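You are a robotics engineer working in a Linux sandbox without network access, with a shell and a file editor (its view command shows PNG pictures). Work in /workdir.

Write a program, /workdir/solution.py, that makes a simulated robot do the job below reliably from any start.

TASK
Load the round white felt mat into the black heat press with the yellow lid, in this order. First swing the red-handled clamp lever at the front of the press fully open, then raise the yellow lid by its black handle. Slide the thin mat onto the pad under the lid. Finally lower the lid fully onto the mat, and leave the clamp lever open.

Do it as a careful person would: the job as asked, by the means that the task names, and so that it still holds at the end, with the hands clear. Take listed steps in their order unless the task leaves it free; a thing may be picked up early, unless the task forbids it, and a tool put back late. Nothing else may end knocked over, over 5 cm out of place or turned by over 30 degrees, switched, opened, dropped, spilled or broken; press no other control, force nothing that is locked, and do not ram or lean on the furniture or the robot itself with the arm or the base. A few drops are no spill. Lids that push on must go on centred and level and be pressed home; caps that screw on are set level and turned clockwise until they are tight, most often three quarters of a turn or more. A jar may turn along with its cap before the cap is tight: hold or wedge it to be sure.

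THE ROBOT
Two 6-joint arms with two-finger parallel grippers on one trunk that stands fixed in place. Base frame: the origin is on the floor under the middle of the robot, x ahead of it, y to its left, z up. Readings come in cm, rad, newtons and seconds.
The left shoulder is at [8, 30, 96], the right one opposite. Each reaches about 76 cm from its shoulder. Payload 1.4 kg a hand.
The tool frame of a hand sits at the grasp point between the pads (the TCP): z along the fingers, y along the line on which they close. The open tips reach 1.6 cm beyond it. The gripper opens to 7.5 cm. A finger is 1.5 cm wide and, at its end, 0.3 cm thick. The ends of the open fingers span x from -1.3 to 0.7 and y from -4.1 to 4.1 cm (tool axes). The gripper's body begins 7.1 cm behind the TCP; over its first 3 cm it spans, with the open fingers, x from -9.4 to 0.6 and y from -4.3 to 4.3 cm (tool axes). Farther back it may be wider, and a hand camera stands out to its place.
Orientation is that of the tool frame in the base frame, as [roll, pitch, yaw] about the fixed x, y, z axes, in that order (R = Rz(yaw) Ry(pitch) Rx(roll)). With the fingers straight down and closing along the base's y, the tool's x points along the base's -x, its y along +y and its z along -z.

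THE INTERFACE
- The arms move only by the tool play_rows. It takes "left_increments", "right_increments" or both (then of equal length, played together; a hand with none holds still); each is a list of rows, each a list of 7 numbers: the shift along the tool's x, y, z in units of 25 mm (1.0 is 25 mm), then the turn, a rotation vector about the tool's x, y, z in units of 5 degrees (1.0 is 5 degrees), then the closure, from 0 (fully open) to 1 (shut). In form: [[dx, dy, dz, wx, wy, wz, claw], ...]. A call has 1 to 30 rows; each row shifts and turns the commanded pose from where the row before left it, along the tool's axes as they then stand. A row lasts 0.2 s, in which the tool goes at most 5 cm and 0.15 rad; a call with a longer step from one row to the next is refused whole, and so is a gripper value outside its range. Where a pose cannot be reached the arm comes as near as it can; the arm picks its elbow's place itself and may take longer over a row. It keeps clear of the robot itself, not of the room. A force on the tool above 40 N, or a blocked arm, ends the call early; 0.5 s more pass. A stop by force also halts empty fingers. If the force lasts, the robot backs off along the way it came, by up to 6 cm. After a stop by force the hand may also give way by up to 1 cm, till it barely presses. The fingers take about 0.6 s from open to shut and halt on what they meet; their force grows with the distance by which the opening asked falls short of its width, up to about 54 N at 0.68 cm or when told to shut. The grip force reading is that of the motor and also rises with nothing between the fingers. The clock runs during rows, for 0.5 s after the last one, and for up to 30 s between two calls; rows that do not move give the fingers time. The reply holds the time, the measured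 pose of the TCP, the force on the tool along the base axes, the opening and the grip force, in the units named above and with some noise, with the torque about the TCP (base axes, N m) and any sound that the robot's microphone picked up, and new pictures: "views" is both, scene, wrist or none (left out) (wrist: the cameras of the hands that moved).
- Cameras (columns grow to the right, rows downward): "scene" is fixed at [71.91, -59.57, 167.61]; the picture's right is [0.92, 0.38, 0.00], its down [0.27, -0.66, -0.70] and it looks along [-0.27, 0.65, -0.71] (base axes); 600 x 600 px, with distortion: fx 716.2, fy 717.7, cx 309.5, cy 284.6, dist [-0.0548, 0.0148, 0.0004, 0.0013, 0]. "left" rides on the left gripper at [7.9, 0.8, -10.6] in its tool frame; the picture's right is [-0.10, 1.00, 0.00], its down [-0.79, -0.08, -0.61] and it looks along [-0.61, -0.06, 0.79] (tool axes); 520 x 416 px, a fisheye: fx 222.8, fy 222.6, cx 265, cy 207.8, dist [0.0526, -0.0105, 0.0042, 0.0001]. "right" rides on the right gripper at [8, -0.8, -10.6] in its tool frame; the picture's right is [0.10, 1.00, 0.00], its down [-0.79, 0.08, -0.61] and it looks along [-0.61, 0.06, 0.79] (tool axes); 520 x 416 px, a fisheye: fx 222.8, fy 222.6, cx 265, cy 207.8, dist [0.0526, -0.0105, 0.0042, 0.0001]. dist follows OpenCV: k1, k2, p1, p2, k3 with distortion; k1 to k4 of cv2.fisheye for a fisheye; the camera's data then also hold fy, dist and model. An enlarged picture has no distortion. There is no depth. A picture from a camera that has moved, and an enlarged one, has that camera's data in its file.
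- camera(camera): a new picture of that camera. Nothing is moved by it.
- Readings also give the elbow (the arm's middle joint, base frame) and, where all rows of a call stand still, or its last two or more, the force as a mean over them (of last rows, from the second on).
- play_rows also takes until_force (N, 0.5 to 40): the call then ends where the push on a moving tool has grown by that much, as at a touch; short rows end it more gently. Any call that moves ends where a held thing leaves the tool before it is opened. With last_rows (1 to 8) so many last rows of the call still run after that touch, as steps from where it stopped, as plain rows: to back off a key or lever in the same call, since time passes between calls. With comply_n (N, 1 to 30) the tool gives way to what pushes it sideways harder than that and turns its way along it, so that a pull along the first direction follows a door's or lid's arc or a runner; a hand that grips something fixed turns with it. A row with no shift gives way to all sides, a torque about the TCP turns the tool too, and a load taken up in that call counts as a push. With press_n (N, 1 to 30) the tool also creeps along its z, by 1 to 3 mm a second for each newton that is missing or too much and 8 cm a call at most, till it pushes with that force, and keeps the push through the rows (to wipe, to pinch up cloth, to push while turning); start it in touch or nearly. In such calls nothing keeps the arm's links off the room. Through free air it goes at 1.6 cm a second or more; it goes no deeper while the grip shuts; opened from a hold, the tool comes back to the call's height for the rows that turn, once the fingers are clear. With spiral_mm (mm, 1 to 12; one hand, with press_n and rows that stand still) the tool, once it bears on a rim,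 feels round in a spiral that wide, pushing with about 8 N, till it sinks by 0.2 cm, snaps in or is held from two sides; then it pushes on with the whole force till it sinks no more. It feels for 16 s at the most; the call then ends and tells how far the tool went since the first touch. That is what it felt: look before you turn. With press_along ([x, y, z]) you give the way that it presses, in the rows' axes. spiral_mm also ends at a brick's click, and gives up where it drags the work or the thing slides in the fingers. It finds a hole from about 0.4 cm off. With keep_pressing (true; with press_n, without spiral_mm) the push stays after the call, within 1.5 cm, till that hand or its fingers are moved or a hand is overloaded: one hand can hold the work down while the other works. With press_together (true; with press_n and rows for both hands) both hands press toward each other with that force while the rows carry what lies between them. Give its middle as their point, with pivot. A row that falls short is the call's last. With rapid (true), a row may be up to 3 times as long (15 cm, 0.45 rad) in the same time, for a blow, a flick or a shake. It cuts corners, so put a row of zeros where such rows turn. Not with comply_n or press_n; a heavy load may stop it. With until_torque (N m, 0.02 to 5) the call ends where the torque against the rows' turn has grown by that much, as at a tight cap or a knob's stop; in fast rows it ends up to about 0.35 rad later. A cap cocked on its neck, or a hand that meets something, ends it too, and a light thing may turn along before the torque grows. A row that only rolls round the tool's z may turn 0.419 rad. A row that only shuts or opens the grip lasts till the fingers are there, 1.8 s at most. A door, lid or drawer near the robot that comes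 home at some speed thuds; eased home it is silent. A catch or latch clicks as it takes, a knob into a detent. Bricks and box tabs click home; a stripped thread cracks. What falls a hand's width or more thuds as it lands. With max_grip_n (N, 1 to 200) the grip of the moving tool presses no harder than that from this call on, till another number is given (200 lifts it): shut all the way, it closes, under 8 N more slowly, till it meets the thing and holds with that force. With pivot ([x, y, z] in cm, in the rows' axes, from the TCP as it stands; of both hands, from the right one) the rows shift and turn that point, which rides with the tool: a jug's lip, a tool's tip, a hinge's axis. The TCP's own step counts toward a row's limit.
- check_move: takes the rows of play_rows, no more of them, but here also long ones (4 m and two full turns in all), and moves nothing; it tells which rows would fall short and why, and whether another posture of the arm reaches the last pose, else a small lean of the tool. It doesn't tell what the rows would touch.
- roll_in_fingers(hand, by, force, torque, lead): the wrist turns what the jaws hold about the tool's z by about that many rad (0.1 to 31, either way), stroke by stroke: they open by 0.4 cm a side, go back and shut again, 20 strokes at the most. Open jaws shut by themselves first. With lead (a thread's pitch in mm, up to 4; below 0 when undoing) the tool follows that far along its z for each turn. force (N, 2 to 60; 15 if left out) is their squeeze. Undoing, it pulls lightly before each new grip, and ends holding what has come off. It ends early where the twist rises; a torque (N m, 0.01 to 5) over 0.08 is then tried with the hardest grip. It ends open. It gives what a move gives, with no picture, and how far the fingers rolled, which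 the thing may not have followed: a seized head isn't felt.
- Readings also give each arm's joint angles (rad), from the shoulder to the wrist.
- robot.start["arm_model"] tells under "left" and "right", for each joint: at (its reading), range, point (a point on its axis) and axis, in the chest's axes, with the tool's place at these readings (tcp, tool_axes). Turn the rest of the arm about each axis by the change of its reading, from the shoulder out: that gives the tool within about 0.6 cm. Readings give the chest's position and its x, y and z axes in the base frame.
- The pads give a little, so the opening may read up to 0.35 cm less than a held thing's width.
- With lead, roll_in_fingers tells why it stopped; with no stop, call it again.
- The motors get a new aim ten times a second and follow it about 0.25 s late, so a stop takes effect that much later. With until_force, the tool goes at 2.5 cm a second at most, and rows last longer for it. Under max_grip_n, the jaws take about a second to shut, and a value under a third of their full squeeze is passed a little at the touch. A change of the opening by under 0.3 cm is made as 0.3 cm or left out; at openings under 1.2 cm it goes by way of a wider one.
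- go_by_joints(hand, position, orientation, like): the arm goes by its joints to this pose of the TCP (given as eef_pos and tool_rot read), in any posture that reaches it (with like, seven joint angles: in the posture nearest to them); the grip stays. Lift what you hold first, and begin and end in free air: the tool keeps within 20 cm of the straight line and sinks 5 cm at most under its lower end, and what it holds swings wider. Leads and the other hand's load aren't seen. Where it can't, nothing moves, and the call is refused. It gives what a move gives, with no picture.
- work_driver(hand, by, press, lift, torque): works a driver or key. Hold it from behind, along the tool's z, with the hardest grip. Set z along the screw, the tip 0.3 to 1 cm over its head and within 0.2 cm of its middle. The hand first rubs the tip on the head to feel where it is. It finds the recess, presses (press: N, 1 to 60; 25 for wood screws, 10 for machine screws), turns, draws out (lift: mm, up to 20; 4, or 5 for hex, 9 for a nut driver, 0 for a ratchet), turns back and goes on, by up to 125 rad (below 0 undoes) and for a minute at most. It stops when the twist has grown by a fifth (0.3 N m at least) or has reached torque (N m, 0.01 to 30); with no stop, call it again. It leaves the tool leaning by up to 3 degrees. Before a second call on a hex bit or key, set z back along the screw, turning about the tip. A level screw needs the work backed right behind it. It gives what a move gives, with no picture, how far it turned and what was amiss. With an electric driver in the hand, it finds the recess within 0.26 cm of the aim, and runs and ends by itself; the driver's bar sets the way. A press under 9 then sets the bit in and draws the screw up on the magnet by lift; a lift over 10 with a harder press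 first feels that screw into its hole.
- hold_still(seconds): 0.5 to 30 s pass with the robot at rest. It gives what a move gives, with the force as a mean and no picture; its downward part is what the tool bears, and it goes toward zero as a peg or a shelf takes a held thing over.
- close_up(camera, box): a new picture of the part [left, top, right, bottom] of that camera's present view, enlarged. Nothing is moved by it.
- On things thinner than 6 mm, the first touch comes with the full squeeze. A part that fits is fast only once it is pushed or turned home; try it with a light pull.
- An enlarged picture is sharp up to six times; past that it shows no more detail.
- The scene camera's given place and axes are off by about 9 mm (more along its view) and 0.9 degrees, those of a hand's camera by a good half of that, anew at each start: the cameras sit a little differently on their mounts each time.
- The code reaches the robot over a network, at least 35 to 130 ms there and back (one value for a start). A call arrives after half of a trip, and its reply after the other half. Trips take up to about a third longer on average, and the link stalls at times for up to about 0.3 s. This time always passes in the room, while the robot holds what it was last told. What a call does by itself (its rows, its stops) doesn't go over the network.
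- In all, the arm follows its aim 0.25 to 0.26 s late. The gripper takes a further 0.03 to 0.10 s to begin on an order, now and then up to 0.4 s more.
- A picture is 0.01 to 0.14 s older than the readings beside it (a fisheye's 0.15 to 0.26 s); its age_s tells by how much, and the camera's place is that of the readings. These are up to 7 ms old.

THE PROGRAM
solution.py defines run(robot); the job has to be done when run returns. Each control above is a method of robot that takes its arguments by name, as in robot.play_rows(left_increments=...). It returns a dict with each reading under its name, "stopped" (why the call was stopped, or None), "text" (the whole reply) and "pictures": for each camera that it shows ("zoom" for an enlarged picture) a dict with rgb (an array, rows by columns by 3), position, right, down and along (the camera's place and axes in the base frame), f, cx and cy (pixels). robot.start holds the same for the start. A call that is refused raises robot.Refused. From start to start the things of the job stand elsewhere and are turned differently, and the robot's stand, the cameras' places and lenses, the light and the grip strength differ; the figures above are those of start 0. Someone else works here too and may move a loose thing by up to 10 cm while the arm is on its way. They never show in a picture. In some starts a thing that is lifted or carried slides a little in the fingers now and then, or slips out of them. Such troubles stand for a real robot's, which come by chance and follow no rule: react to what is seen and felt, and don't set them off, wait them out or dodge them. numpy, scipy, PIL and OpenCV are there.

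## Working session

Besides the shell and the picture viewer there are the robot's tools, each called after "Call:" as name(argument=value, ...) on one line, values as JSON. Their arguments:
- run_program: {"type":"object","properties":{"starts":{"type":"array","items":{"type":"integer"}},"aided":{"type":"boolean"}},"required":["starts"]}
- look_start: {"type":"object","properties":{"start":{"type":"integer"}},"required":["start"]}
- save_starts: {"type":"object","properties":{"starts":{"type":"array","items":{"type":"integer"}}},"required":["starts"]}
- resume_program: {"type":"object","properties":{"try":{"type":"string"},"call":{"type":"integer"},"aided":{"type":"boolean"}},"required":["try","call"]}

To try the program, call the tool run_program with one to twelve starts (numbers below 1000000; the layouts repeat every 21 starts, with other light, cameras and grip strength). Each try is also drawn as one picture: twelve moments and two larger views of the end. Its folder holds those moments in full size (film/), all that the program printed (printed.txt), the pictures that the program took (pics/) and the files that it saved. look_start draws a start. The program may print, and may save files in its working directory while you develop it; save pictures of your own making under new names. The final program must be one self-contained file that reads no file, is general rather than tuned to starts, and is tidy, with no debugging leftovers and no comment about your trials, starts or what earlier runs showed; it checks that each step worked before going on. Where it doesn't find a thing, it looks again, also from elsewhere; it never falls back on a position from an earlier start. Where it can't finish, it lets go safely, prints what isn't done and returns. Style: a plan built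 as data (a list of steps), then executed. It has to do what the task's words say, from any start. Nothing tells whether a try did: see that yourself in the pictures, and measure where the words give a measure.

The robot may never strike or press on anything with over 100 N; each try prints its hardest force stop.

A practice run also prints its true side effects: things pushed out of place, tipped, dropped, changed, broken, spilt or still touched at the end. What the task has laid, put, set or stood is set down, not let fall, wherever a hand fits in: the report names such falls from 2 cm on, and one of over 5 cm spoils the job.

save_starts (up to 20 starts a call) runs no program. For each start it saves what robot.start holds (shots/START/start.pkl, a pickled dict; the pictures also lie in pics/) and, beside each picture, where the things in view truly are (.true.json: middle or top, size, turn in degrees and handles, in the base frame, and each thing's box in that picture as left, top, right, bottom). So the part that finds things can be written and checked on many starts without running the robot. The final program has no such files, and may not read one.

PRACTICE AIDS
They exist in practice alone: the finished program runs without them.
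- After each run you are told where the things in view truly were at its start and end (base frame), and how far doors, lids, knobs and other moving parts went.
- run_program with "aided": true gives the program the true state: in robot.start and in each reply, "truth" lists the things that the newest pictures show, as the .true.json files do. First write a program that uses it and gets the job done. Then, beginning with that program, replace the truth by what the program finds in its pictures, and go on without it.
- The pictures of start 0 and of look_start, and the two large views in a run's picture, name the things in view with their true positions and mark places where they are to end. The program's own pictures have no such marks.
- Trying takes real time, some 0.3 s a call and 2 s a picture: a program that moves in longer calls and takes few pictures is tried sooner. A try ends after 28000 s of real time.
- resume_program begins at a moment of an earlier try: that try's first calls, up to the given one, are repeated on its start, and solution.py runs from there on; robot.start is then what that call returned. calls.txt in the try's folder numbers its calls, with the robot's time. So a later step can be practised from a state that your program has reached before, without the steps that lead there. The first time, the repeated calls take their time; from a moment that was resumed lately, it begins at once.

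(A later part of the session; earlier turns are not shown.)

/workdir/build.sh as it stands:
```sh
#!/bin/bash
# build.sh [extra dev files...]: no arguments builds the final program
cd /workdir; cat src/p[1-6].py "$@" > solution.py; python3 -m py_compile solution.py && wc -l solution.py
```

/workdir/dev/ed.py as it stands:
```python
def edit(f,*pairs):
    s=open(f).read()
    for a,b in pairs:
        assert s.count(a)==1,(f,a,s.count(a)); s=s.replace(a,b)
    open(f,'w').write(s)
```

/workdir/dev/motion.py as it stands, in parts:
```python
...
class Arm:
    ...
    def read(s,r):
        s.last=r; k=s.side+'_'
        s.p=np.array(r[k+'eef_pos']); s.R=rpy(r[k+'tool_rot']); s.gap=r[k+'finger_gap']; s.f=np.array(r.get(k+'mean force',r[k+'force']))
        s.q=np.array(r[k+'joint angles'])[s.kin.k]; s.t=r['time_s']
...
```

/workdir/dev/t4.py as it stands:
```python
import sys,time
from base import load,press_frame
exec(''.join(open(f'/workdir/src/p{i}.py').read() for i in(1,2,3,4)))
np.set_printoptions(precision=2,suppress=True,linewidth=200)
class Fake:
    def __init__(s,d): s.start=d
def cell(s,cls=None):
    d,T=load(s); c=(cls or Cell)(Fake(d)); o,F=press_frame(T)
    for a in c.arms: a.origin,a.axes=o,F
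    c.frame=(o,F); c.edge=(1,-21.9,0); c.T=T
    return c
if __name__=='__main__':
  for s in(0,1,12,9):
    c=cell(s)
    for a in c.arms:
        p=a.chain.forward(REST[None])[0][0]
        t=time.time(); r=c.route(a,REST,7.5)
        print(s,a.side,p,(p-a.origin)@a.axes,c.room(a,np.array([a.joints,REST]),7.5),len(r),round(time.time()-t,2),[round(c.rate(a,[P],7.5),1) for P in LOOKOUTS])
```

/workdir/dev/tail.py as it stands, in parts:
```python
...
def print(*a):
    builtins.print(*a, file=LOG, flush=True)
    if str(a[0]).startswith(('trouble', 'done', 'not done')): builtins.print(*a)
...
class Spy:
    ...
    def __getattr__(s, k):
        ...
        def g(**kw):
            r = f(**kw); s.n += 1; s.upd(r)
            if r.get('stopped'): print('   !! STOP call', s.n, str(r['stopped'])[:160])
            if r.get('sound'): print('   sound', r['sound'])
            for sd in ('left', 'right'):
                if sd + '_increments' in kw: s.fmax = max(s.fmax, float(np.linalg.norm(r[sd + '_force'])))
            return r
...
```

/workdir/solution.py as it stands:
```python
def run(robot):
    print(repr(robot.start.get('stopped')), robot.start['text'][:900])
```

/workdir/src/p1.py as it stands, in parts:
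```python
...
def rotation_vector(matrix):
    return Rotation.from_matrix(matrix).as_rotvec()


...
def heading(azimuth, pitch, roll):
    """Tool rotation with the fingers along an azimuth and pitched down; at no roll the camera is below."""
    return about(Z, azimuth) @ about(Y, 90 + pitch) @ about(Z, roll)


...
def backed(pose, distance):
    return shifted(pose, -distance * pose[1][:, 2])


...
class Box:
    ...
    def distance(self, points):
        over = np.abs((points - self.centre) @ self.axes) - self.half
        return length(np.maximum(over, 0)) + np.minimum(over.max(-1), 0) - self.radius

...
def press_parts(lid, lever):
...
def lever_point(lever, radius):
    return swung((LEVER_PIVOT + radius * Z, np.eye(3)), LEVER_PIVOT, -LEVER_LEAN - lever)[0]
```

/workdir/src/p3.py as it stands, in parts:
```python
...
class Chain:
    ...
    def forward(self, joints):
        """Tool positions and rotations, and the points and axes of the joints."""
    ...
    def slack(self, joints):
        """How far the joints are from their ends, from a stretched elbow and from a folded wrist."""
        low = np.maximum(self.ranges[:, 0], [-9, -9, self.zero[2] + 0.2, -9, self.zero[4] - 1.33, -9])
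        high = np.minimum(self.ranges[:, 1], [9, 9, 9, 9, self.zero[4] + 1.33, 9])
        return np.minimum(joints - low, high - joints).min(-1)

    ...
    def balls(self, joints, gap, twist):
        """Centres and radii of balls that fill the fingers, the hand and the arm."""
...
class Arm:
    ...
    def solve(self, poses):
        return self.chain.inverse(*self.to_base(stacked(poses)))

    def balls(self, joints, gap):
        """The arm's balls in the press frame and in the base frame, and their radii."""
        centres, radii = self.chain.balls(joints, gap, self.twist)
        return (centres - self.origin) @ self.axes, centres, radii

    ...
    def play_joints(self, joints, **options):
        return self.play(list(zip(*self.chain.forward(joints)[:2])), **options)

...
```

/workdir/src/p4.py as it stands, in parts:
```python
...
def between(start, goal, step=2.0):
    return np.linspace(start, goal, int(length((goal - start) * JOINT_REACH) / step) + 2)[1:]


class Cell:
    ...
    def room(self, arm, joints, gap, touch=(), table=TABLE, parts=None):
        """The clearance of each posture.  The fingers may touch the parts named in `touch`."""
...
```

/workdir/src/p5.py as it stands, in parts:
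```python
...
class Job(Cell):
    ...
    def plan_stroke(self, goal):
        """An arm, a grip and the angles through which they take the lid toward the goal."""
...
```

Call:
resume_program(try="031_start3", call=213)

```text
start 3: the program ran to its end; ended at 295 s after 0 calls; force stops 0; side effects: none; picture: runs/033_start3/film.png
truly, at the start (base frame, cm): heat press clamp lever middle [60.5, -14.4, 95.8], turned to -0.0 degrees (shut 0.0, open 65.0); heat press lid middle [70.7, -4.3, 89.9], turned to -0.0 degrees (shut 0.0, open 65.0); felt slipmat middle [46.0, 7.4, 80.1], turned 52.0 degrees; board wiper middle [37.5, 23.3, 81.5], turned 135.0 degrees; heat press temperature knob middle [63.3, -18.0, 83.7], turned to -0.0 degrees (shut -135.0, open 135.0); desk fan speed dial middle [57.6, 25.1, 84.7], turned to 0.0 degrees (shut 0.0, open 120.0); sprung clamp tongue middle [61.9, -13.1, 90.0], slid to 0.22 (shut 0.0, open 0.5); desk fan middle [62.6, 30.0, 99.9], turned -45.0 degrees; desk fan vanes middle [59.6, 27.1, 106.5], turned to 0.0 degrees (shut 0.0, open 180.0); fan cord middle [67.1, 45.6, 83.8]; fan plug middle [68.5, 50.1, 97.0], turned -45.0 degrees; heat press middle [72.8, -2.1, 88.0], turned -45.0 degrees
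truly, at the end (base frame, cm): heat press clamp lever middle [55.5, -19.4, 89.3], turned to 65.0 degrees (shut 0.0, open 65.0); heat press lid middle [72.8, -2.2, 101.0], turned to 47.6 degrees (shut 0.0, open 65.0); felt slipmat middle [71.1, -5.5, 87.3], turned 32.0 degrees; heat press pad top [70.7, -4.2, 87.2], turned -45.0 degrees; sprung clamp tongue middle [67.0, -7.9, 110.4], slid to -0.0 (shut 0.0, open 0.5); board wiper middle [37.5, 23.3, 81.5], turned 135.0 degrees; desk fan vanes middle [59.6, 27.1, 106.5], turned to 0.0 degrees (shut 0.0, open 180.0); heat press middle [72.8, -2.1, 88.0], turned -45.0 degrees; heat press temperature knob middle [63.3, -18.0, 83.7], turned to 0.0 degrees (shut -135.0, open 135.0); desk fan speed dial middle [57.6, 25.1, 84.7], turned to 0.0 degrees (shut 0.0, open 120.0); heat press switch middle [66.7, -21.7, 83.1], turned to -18.0 degrees (shut -18.0, open 18.0); desk fan middle [62.6, 30.0, 99.9], turned -45.0 degrees
truly, parts that move: heat press clamp lever turns from 0 (shut) to 65 (open) degrees: -0 at the start, -0 to 65 on the way, 65 at the end; heat press lid turns from 0 (shut) to 65 (open) degrees: -0 at the start, -0 to 47.6 on the way, 47.6 at the end; heat press temperature knob turns from -135 (shut) to 135 (open) degrees: -0 at the start, -0 to -0 on the way, 0 at the end; desk fan speed dial turns from 0 (shut) to 120 (open) degrees: 0 at the start, 0 to 0 on the way, 0 at the end; sprung clamp tongue slides from 0 (shut) to 5 (open) mm: 2.2 at the start, -0 to 2.2 on the way, -0 at the end; desk fan vanes turns from 0 (shut) to 180 (open) degrees: 0 at the start, 0 to 0 on the way, 0 at the end; heat press switch turns from -18 (shut) to 18 (open) degrees: -18 at the start, -18 to -18 on the way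, -18 at the end
None time_s: 295.2
left_eef_pos: [25.37, 29.04, 101.18]
left_tool_rot: [-3.121, 0.59, -3.081]
left_force: [0.9, -0.9, 1.0]
left_torque: [0.0, 0.01, 0.06]
left_finger_gap: 7.5
left_gripper_force: 0.1
left_joint angles: [0.07, -0.677, 0.0, 2.206, 1.025, 1.623, 0.108]
left_elbow: [-8.5, 31.0, 116.6]
right_eef_pos: [61.48, -5.19, 117.23]
right_tool_rot: [2.39, 0.998, 2.758]
right_force: [-2.2, -0.7, -1.3]
right_torque: [-0.01, -0.06, 0.0]
right_finger_gap: 0.0
right_gripper_force: 44.8
right_joint angles: [0.374, 0.813, 0.0, 0.295, 0.871, 1.496, 0.382]
right_elbow: [25.7, -22.3, 114.1]
right hand out of reach, approached as far as the arm can: row 17 (row 17: the arm is stretched; short by 3.0 cm and 0.087 rad)
right joints allow a turn about the tool's z of: [1.571, 0.0]
chest position: [0.01, 0.0, 96.0]
chest axes: [[1.0, 0.0, 0.0], [0.0, 1.0, 0.0], [0.0, 0.0, 1.0]]
stops so far: 6, the hardest
```

```bash
cd /workdir; cat > dev/x.py <<'E'

def run(robot):
    robot = Spy(robot); arm = Arm(robot, 'right'); ch = arm.chain
    print('zero', ch.zero, 'links', ch.links, list(robot.start.keys()))
    def rows_for(joints):
        rows, (position, turn) = [], arm.aim
        for p, R in zip(*ch.forward(joints)[:2]):
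            rows.append([*map(float, np.append((p - position) @ turn / 2.5, np.degrees(rotation_vector(turn.T @ R)) / 5)), 0]); position, turn = p, R
        return rows
    for base in ([0, .6, .8, .6, 1.57, 0], [0.37, .8, .8, .87, 1.5, .38], [0, .9, .8, -.3, 1.0, .8]):
        J = np.vstack([np.linspace(arm.joints, base, 6)[1:], np.array(base) + np.outer(-np.arange(1, 26) * .03, np.eye(6)[2])])
        r = robot.check_move(right_increments=rows_for(J)); print(base, 'q3 at rows', dict(zip(range(1, 31), J[:, 2].round(2))) if base[0] else '', r['text'][:900])
    for j, a, b in ((4, 0.6, 0.04), (4, 2.5, 3.1), (3, 1.2, 1.53), (3, -1.0, -1.53), (5, 1.7, 2.05)):
        base = np.array([0, .2, 1.3, .6, 1.57, 0]); base[j] = a; end = base.copy(); end[j] = b
        J = np.vstack([np.linspace(arm.joints, base, 11)[1:], np.linspace(base, end, 21)[1:]])
        r = robot.check_move(right_increments=rows_for(J)); print('joint', j, a, b, r['text'][:500])
    arm.play_joints(between(arm.joints, np.array([0, .1, 1.5, .6, 1.57, 0])))
    for k in range(2):
        t = robot.t; r0 = robot.last
        r = robot.go_by_joints(hand='right', position=r0['right_eef_pos'], orientation=r0['right_tool_rot'], like=r0['right_joint angles'])
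        print('gbj', robot.t - t, r0['right_eef_pos'], r['right_eef_pos'], r0['right_tool_rot'], r['right_tool_rot'], r['stopped'], r['text'][-300:], list(r.keys()))
E
./build.sh dev/tail.py dev/x.py
```

```text
1394 solution.py
```

Call:
run_program(starts=[2], aided=true)

```text
start 2: the program crashed; ended at 1 s after 1 calls; force stops 0; side effects: none; picture: runs/034_start2/film.png
truly, at the start (base frame, cm): heat press clamp lever middle [37.6, -53.0, 95.8], turned to -0.0 degrees (shut 0.0, open 65.0); heat press lid middle [51.9, -53.0, 89.9], turned to -0.0 degrees (shut 0.0, open 65.0); felt slipmat middle [40.3, -28.5, 80.1], turned -179.0 degrees; heat press switch middle [36.8, -62.5, 83.1], turned to -18.0 degrees (shut -18.0, open 18.0); heat press temperature knob middle [37.0, -57.5, 83.7], turned to -0.0 degrees (shut -135.0, open 135.0); sprung clamp tongue middle [39.5, -53.0, 90.0], slid to 0.22 (shut 0.0, open 0.5); side plate middle [54.0, 57.8, 92.0], turned 90.0 degrees; heat press middle [55.0, -53.0, 88.0], turned -90.0 degrees; board wiper middle [48.0, -10.0, 81.5], turned 90.0 degrees; top tea unit drawer middle [54.9, 67.5, 78.7], slid to 0.0 (shut 0.0, open 47.5); guitar tuner button middle [33.5, -100.2, 99.1], slid to -0.0 (shut 0.0, open 0.3)
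truly, at the end (base frame, cm): heat press clamp lever middle [37.6, -53.0, 95.8], turned to -0.0 degrees (shut 0.0, open 65.0); heat press lid middle [51.9, -53.0, 89.9], turned to -0.0 degrees (shut 0.0, open 65.0); felt slipmat middle [40.3, -28.5, 80.1], turned -179.0 degrees; heat press switch middle [36.8, -62.5, 83.1], turned to -18.0 degrees (shut -18.0, open 18.0); heat press temperature knob middle [37.0, -57.5, 83.7], turned to -0.0 degrees (shut -135.0, open 135.0); sprung clamp tongue middle [39.5, -53.0, 90.0], slid to 0.22 (shut 0.0, open 0.5); side plate middle [54.0, 57.8, 92.0], turned 90.0 degrees; heat press middle [55.0, -53.0, 88.0], turned -90.0 degrees; board wiper middle [48.0, -10.0, 81.5], turned 90.0 degrees; top tea unit drawer middle [54.9, 67.5, 78.7], slid to 0.0 (shut 0.0, open 47.5); guitar tuner button middle [33.5, -100.2, 99.1], slid to -0.0 (shut 0.0, open 0.3)
truly, parts that move: heat press clamp lever turns from 0 (shut) to 65 (open) degrees: -0 at the start, -0 to -0 on the way, -0 at the end; heat press lid turns from 0 (shut) to 65 (open) degrees: -0 at the start, -0 to -0 on the way, -0 at the end; heat press switch turns from -18 (shut) to 18 (open) degrees: -18 at the start, -18 to -18 on the way, -18 at the end; heat press temperature knob turns from -135 (shut) to 135 (open) degrees: -0 at the start, -0 to -0 on the way, -0 at the end; sprung clamp tongue slides from 0 (shut) to 5 (open) mm: 2.2 at the start, 2.2 to 2.2 on the way, 2.2 at the end; top tea unit drawer slides from 0 (shut) to 475 (open) mm: 0 at the start, 0 to 0 on the way, 0 at the end; guitar tuner button slides from 0 (shut) to 3 (open) mm: -0 at the start, -0 to -0 on the way, -0 at the end
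Traceback (most recent call last):
  File "solution.py", line 1385, in run
    r = robot.check_move(right_increments=rows_for(J)); print(base, 'q3 at rows', dict(zip(range(1, 31), J[:, 2].round(2))) if base[0] else '', r['text'][:900])
  File "solution.py", line 1306, in g
    if sd + '_increments' in kw: s.fmax = max(s.fmax, float(np.linalg.norm(r[sd + '_force'])))
                                                                           ~^^^^^^^^^^^^^^^
KeyError: 'right_force'
```

```bash
cd /workdir; cat runs/034_start2/log.txt | sed 's/np.float64//g' | cut -c1-1200
```

```text
zero [-0.    0.    0.24 -0.24  1.57] links [26.4  25.23  7.4 ] ['stopped', 'text', 'time_s', 'left_eef_pos', 'left_tool_rot', 'left_force', 'left_torque', 'left_finger_gap', 'left_gripper_force', 'left_joint angles', 'left_elbow', 'right_eef_pos', 'right_tool_rot', 'right_force', 'right_torque', 'right_finger_gap', 'right_gripper_force', 'right_joint angles', 'right_elbow', 'chest position', 'chest axes', 'truth', 'pictures', 'arm_model']
```

```bash
cd /workdir; python3 - <<'E'
exec(open('dev/ed.py').read())
edit('dev/tail.py',("if sd + '_increments' in kw: s.fmax","if sd + '_increments' in kw and k == 'play_rows': s.fmax"),
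("            if r.get('sound')","""            for line in r['text'].split('\\n'):
                if k != 'check_move' and not line.startswith(('time_s', 'left_', 'right_', 'chest', 'stops so far', 'stopped')) and 'picture' not in line and line.strip(): print('   !! NOTE call', s.n, line[:200])
            if r.get('sound')"""))
E
./build.sh dev/tail.py dev/x.py
```

```text
1396 solution.py
```

Call:
run_program(starts=[2], aided=true)

```text
start 2: the program ran to its end; ended at 6 s after 11 calls; force stops 1, the hardest at 42 N; side effects: none; picture: runs/035_start2/film.png
truly, at the start (base frame, cm): heat press clamp lever middle [37.6, -53.0, 95.8], turned to -0.0 degrees (shut 0.0, open 65.0); heat press lid middle [51.9, -53.0, 89.9], turned to -0.0 degrees (shut 0.0, open 65.0); felt slipmat middle [40.3, -28.5, 80.1], turned -179.0 degrees; heat press switch middle [36.8, -62.5, 83.1], turned to -18.0 degrees (shut -18.0, open 18.0); heat press temperature knob middle [37.0, -57.5, 83.7], turned to -0.0 degrees (shut -135.0, open 135.0); sprung clamp tongue middle [39.5, -53.0, 90.0], slid to 0.22 (shut 0.0, open 0.5); side plate middle [54.0, 57.8, 92.0], turned 90.0 degrees; heat press middle [55.0, -53.0, 88.0], turned -90.0 degrees; board wiper middle [48.0, -10.0, 81.5], turned 90.0 degrees; top tea unit drawer middle [54.9, 67.5, 78.7], slid to 0.0 (shut 0.0, open 47.5); guitar tuner button middle [33.5, -100.2, 99.1], slid to -0.0 (shut 0.0, open 0.3)
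truly, at the end (base frame, cm): heat press clamp lever middle [37.6, -53.0, 95.8], turned to -0.0 degrees (shut 0.0, open 65.0); heat press lid middle [51.9, -53.0, 89.9], turned to -0.0 degrees (shut 0.0, open 65.0); felt slipmat middle [40.3, -28.5, 80.1], turned -179.0 degrees; sprung clamp tongue middle [39.5, -53.0, 90.0], slid to 0.22 (shut 0.0, open 0.5); heat press temperature knob middle [37.0, -57.5, 83.7], turned to -0.0 degrees (shut -135.0, open 135.0); heat press switch middle [36.8, -62.5, 83.1], turned to -18.0 degrees (shut -18.0, open 18.0); side plate middle [54.0, 57.8, 92.0], turned 90.0 degrees; heat press middle [55.0, -53.0, 88.0], turned -90.0 degrees; board wiper middle [48.0, -10.0, 81.5], turned 90.0 degrees; guitar tuner button middle [33.5, -100.2, 99.1], slid to -0.0 (shut 0.0, open 0.3); top tea unit drawer middle [54.9, 67.5, 78.7], slid to 0.0 (shut 0.0, open 47.5)
truly, parts that move: heat press clamp lever turns from 0 (shut) to 65 (open) degrees: -0 at the start, -0 to -0 on the way, -0 at the end; heat press lid turns from 0 (shut) to 65 (open) degrees: -0 at the start, -0 to -0 on the way, -0 at the end; heat press switch turns from -18 (shut) to 18 (open) degrees: -18 at the start, -18 to -18 on the way, -18 at the end; heat press temperature knob turns from -135 (shut) to 135 (open) degrees: -0 at the start, -0 to -0 on the way, -0 at the end; sprung clamp tongue slides from 0 (shut) to 5 (open) mm: 2.2 at the start, 2.2 to 2.2 on the way, 2.2 at the end; top tea unit drawer slides from 0 (shut) to 475 (open) mm: 0 at the start, 0 to 0 on the way, 0 at the end; guitar tuner button slides from 0 (shut) to 3 (open) mm: -0 at the start, -0 to -0 on the way, -0 at the end
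```

```bash
cd /workdir; cat runs/035_start2/log.txt | sed 's/np.float64//g' | cut -c1-1000 | tail -n +2
```

```text
[0, 0.6, 0.8, 0.6, 1.57, 0] q3 at rows  every row is in reach
[0.37, 0.8, 0.8, 0.87, 1.5, 0.38] q3 at rows {1: (1.53), 2: (1.35), 3: (1.16), 4: (0.98), 5: (0.8), 6: (0.77), 7: (0.74), 8: (0.71), 9: (0.68), 10: (0.65), 11: (0.62), 12: (0.59), 13: (0.56), 14: (0.53), 15: (0.5), 16: (0.47), 17: (0.44), 18: (0.41), 19: (0.38), 20: (0.35), 21: (0.32), 22: (0.29), 23: (0.26), 24: (0.23), 25: (0.2), 26: (0.17), 27: (0.14), 28: (0.11), 29: (0.08), 30: (0.05)} every row is in reach
[0, 0.9, 0.8, -0.3, 1.0, 0.8] q3 at rows  every row is in reach
joint 4 0.6 0.04 every row is in reach
joint 4 2.5 3.1 every row is in reach
joint 3 1.2 1.53 every row is in reach
joint 3 -1.0 -1.53 every row is in reach
joint 5 1.7 2.05 every row is in reach
   !! STOP call 9 stopped in row 15 (right hand): the force on the tool passed its limit at 42 N (the readings are from after the stop); the commanded pose is now the measured on
   !! NOTE call 9 right joints allow a turn about the tool's z of: [2.793, -1.396]
gbj 0.7999999999999998 [25.22, -59.41, 95.56] [25.02, -59.44, 95.53] [-2.721, -0.154, 3.01] [-2.724, -0.157, 3.007] None  -0.04, 0.02]
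right_finger_gap: 7.5
right_gripper_force: 0.0
right_joint angles: [-0.726, 0.302, 0.0, 1.67, 1.052, 2.0, -0.651]
right_elbow: [13.31, -36.49, 121.2]
chest position: [-0.01, -0.0, 96.0]
chest axes: [[1.0, 0.0, 0.0], [0.0, 1.0, 0.0], [0.0, 0.0, 1.0]]
stops so far: 1, the hardest at 42 N ['stopped', 'text', 'time_s', 'left_eef_pos', 'left_tool_rot', 'left_force', 'left_torque', 'left_finger_gap', 'left_gripper_force', 'left_joint angles', 'left_elbow', 'right_eef_pos', 'right_tool_rot', 'right_force', 'right_torque', 'right_finger_gap', 'right_gripper_force', 'right_joint angles', 'right_elbow', 'chest position', 'chest axes', 'stops so far', 'truth', 'pictures']
gbj 0.7000000000000002 [25.02, -59.44, 95.53] [24.98, -59.46, 95.53] [-2.724, -0.157, 3.007] [-2.724, -0.157, 3.005] None 02, 0.02, 0.02]
right_finger_gap: 7.5
right_gripper_force: 0.0
right_joint angles: [-0.728, 0.3, 0.0, 1.67, 1.052, 2.0, -0.651]
right_elbow: [13.31, -36.49, 121.2]
chest position: [-0.01, -0.0, 96.0]
chest axes: [[1.0, 0.0, 0.0], [0.0, 1.0, 0.0], [0.0, 0.0, 1.0]]
stops so far: 1, the hardest at 42 N ['stopped', 'text', 'time_s', 'left_eef_pos', 'left_tool_rot', 'left_force', 'left_torque', 'left_finger_gap', 'left_gripper_force', 'left_joint angles', 'left_elbow', 'right_eef_pos', 'right_tool_rot', 'right_force', 'right_torque', 'right_finger_gap', 'right_gripper_force', 'right_joint angles', 'right_elbow', 'chest position', 'chest axes', 'stops so far', 'truth', 'pictures']
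```

View /workdir/runs/035_start2/film.png

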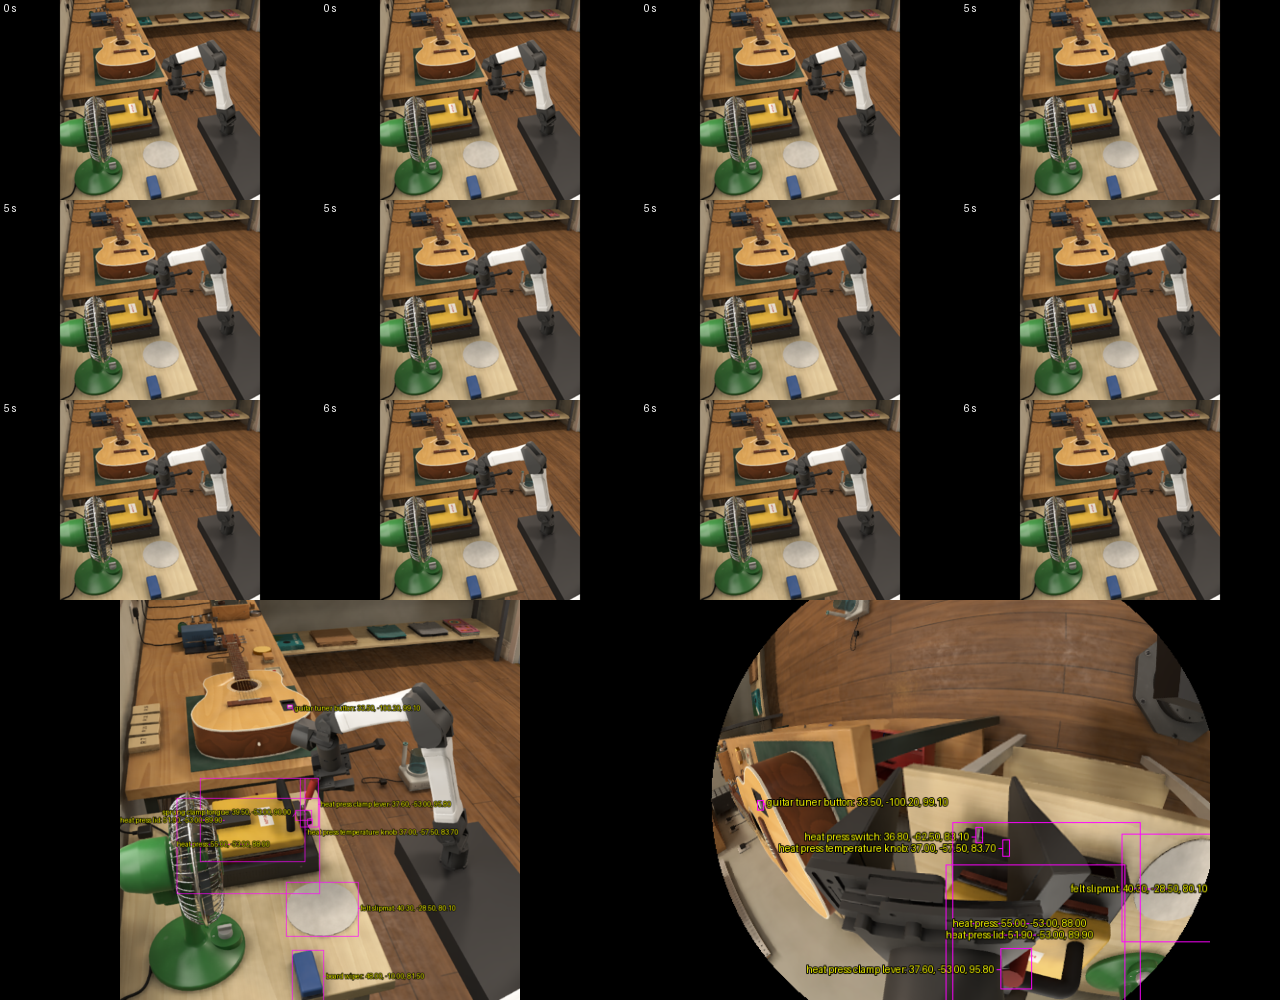

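```bash
cd /workdir/dev; cat > e7.py <<'E'
exec(open('t4.py').read().split("if __name__")[0])
for s in range(21):
    c=cell(s); print(s,[ (a.joints.round(2), a.read[0].round(0), round(c.room(a,a.joints[None],7.5)[0],1)) for a in c.arms])
c=cell(2); a=c.arms[0]; J=between(a.joints, np.array([0, .1, 1.5, .6, 1.57, 0])); print(c.room(a,J,7.5)); print(a.chain.forward(J)[0])
E
python3 e7.py | sed 's/array//g; s/np.float64//g'
```

```text
0 [(([-0.  ,  0.47,  1.63,  1.04,  1.57, -0.  ]), ([ 40., -30.,  88.]), (6.9)), (([ 0.  ,  0.14,  2.06,  0.93,  1.58, -0.  ]), ([31., 30., 88.]), (1.7))]
1 [(([ 0.  ,  0.46,  1.63,  1.05,  1.58, -0.  ]), ([ 40., -30.,  89.]), (7.0)), (([ 0.  ,  0.13,  2.06,  0.94,  1.58, -0.  ]), ([31., 30., 89.]), (3.6))]
2 [(([-1.08,  0.4 ,  1.71,  1.02,  1.57, -1.08]), ([ 19., -62.,  89.]), (7.1)), (([ 0.  ,  0.46,  1.61,  1.08,  1.56, -0.  ]), ([39., 30., 89.]), (4.2))]
3 [(([-0.  ,  0.47,  1.63,  1.04,  1.56, -0.  ]), ([ 40., -30.,  88.]), (6.9)), (([ 0.  ,  0.14,  2.06,  0.94,  1.58, -0.  ]), ([31., 30., 88.]), (3.4))]
4 [(([ 0.  ,  0.47,  1.63,  1.04,  1.56, -0.  ]), ([ 40., -30.,  88.]), (7.0)), (([ 0.  ,  0.13,  2.06,  0.93,  1.58, -0.  ]), ([31., 30., 89.]), (1.8))]
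5 [(([-0.  ,  0.47,  1.63,  1.05,  1.56, -0.  ]), ([ 40., -30.,  88.]), (6.9)), (([ 0.  ,  0.14,  2.07,  0.94,  1.57, -0.  ]), ([31., 30., 88.]), (1.7))]
6 [(([-0.  ,  0.47,  1.63,  1.04,  1.56, -0.  ]), ([ 40., -30.,  88.]), (6.9)), (([ 0.  ,  0.14,  2.06,  0.94,  1.57, -0.  ]), ([31., 30., 89.]), (1.7))]
7 [(([ 0.  ,  0.46,  1.63,  1.04,  1.57, -0.  ]), ([ 40., -30.,  89.]), (7.0)), (([-0.  ,  0.12,  2.06,  0.94,  1.57, -0.  ]), ([31., 30., 89.]), (1.9))]
8 [(([ 0.  ,  0.46,  1.63,  1.04,  1.58, -0.  ]), ([ 40., -30.,  89.]), (7.0)), (([ 0.  ,  0.14,  2.06,  0.94,  1.57, -0.  ]), ([31., 30., 89.]), (3.6))]
9 [(([-1.08,  0.4 ,  1.7 ,  1.02,  1.58, -1.08]), ([ 19., -63.,  89.]), (7.4)), (([ 0.  ,  0.47,  1.62,  1.04,  1.58, -0.  ]), ([40., 30., 89.]), (3.5))]
10 [(([-1.08,  0.4 ,  1.71,  1.02,  1.57, -1.08]), ([ 19., -62.,  89.]), (7.1)), (([ 0.  ,  0.46,  1.63,  1.05,  1.57, -0.  ]), ([40., 30., 89.]), (3.6))]
11 [(([-0.  ,  0.47,  1.63,  1.04,  1.58, -0.  ]), ([ 40., -30.,  88.]), (6.9)), (([ 0.  ,  0.14,  2.06,  0.96,  1.56, -0.  ]), ([30., 30., 89.]), (1.8))]
12 [(([0.01, 0.47, 1.63, 1.04, 1.57, 0.01]), ([ 40., -30.,  88.]), (7.0)), (([-0.  ,  0.13,  2.06,  0.94,  1.57, -0.  ]), ([31., 30., 89.]), (2.9))]
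13 [(([ 0.  ,  0.46,  1.63,  1.04,  1.58, -0.  ]), ([ 40., -30.,  89.]), (7.1)), (([-0.  ,  0.14,  2.06,  0.94,  1.58, -0.  ]), ([31., 30., 89.]), (1.7))]
14 [(([-0.  ,  0.47,  1.63,  1.04,  1.58, -0.  ]), ([ 40., -30.,  88.]), (6.9)), (([ 0.  ,  0.14,  2.06,  0.94,  1.57, -0.  ]), ([30., 30., 89.]), (1.8))]
15 [(([-1.08,  0.4 ,  1.69,  1.03,  1.58, -1.09]), ([ 19., -63.,  89.]), (7.5)), (([-0.  ,  0.47,  1.63,  1.05,  1.58, -0.  ]), ([40., 30., 89.]), (3.5))]
16 [(([-1.08,  0.4 ,  1.7 ,  1.03,  1.57, -1.09]), ([ 19., -63.,  89.]), (7.4)), (([ 0.  ,  0.47,  1.62,  1.05,  1.58, -0.  ]), ([40., 30., 89.]), (3.5))]
17 [(([-0.  ,  0.47,  1.63,  1.04,  1.58, -0.  ]), ([ 40., -30.,  88.]), (6.9)), (([-0.  ,  0.14,  2.07,  0.94,  1.58, -0.  ]), ([31., 30., 88.]), (3.0))]
18 [(([-0.  ,  0.47,  1.63,  1.04,  1.58, -0.  ]), ([ 40., -30.,  88.]), (6.9)), (([ 0.  ,  0.14,  2.07,  0.94,  1.58, -0.  ]), ([31., 30., 88.]), (3.4))]
19 [(([-0.  ,  0.47,  1.63,  1.04,  1.58, -0.  ]), ([ 40., -30.,  88.]), (6.9)), (([-0.  ,  0.14,  2.06,  0.93,  1.57, -0.  ]), ([31., 30., 88.]), (3.4))]
20 [(([ 0.  ,  0.47,  1.63,  1.04,  1.56, -0.  ]), ([ 40., -30.,  88.]), (6.9)), (([-0.  ,  0.14,  2.06,  0.94,  1.57, -0.  ]), ([31., 30., 89.]), (3.5))]
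[ 7.54  5.99  4.38  2.75  1.14 -0.31 -0.84 -0.68 -1.28 -0.91 -0.35  0.73  1.53  0.29 -0.59 -1.04  0.79  2.75  4.08  5.4   6.69  8.17  7.95  7.71  6.91  6.48  6.26]
[[ 20.35 -62.29  89.19]
 [ 22.   -62.09  89.73]
 [ 23.66 -61.8   90.28]
 [ 25.33 -61.43  90.86]
 [ 26.99 -60.96  91.45]
 [ 28.65 -60.4   92.06]
 [ 30.29 -59.75  92.69]
 [ 31.92 -59.01  93.34]
 [ 33.52 -58.17  94.01]
 [ 35.1  -57.25  94.7 ]
 [ 36.64 -56.23  95.42]
 [ 38.14 -55.13  96.15]
 [ 39.59 -53.94  96.9 ]
 [ 41.   -52.66  97.68]
 [ 42.34 -51.31  98.48]
 [ 43.62 -49.87  99.3 ]
 [ 44.84 -48.35 100.15]
 [ 45.98 -46.77 101.01]
 [ 47.04 -45.11 101.9 ]
 [ 48.01 -43.39 102.82]
 [ 48.9  -41.61 103.75]
 [ 49.7  -39.78 104.71]
 [ 50.39 -37.89 105.7 ]
 [ 50.99 -35.96 106.7 ]
 [ 51.48 -34.   107.73]
 [ 51.86 -32.   108.78]
 [ 52.13 -29.98 109.85]]
```

```bash
cd /workdir; grep -n "look c" runs/031_start2/log.txt | head -5 | cut -c1-160; cd dev; cat > e8.py <<'E'
exec(open('t4.py').read().split("if __name__")[0]); exec(open('/workdir/src/p5.py').read())
def why(c,arm,j,gap):
    centres,in_base,radii=arm.balls(j[None],gap); r=[((b.distance(in_base)-radii).min(),'chassis',(b.distance(in_base)-radii).argmin()) for b in CHASSIS]
    r+=[((b.distance(centres)-radii).min(),b.name,(b.distance(centres)-radii).argmin()) for b in press_parts(c.lid,c.lever)+KEEP_OUT+[TABLE]]
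    return ' '.join('%.1f %s#%d'%x for x in sorted(r)[:3])
c=cell(2,Job); c.lever=65; a=c.arms[0]
st=(lever_point(65,12.5)+[-4,0,6],heading(0,36,0)); a.joints=a.solve([st])[0][0]
arm,grip,ang=c.plan_stroke(58); g=arm.solve([backed(grip,5)])[0][0]
print(a.joints,g,a.chain.slack(np.array([a.joints,g])))
for j in np.linspace(a.joints,g,12): print((a.chain.forward(j[None])[0][0]-a.origin)@a.axes,why(c,a,j,5.2))
E
python3 e8.py
```

```text
4:  look c4 r [-25.9  22.7  21.5](-4,55) fit 0.90 0.92 0.86 lid 0.0 lever -0.1 org [ 52.1 -52.7  79.7] tw [ 1.9 -0.6  1.5]
5:  look c5 l [-26.   85.   22.5](0,52) fit 0.79 0.70 0.00 lid -0.1 lever 0.0 org [ 52.5 -54.9  78.8] tw [-0.7 -3.6  2.8]
7:  look c6 r [-26.   22.6  21.5](-4,55) fit 0.91 0.93 0.86 lid -0.0 lever 0.0 org [ 52.2 -52.6  79.8] tw [ 1.8 -0.9  1.5]
12:  look c9 r [-19.7   0.4  23.9](0,52) fit 0.88 0.92 0.82 lid 0.1 lever 0.0 org [ 52.5 -52.9  80.2] tw [1.7 1.  0.9]
58:  look c44 r [-9.4 11.1 14.1](-67,-2) fit 0.71 0.72 0.33 lid -0.1 lever 65.0 org [ 52.7 -53.1  79.8] tw [ 1.  -0.7  1.9]
[-1.31 -0.2   2.24  0.76  0.67 -1.14] [ 0.07  0.33  2.65 -1.41  2.69  0.  ] [0.43 0.13]
[-28.96   0.    15.9 ] 4.7 lever#0 8.6 chassis#52 8.9 lever#0
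[-27.3   -1.6   13.19] 1.0 lever#0 5.4 lever#1 8.7 chassis#52
[-25.18  -3.05  11.22] -0.8 lever#2 2.3 lever#1 6.2 bail#1
[-22.67  -4.1    9.96] -0.3 lever#4 0.9 lever#3 3.3 bail#1
[-19.9   -4.53   9.37] -0.5 lever#6 0.3 lever#6 0.5 bail#1
[-17.07  -4.23   9.33] -0.5 bail#2 0.2 lever#6 0.5 tongue#3
[-14.42  -3.14   9.72] -0.8 tongue#3 -0.4 bail#0 -0.1 lever#43
[-12.17  -1.3   10.41] -1.3 lid#3 -0.8 handle#13 -0.8 handle#13
[-10.51   1.16  11.26] -1.6 lid#2 -0.6 handle#10 0.6 handle#10
[-9.56  4.07 12.12] -0.9 lid#0 -0.7 handle#4 1.5 tongue#14
[-9.4   7.24 12.87] 0.4 lid#0 0.5 handle#0 2.8 handle#5
[-10.    10.46  13.4 ] 1.7 lid#0 2.7 handle#14 3.0 table#43
```

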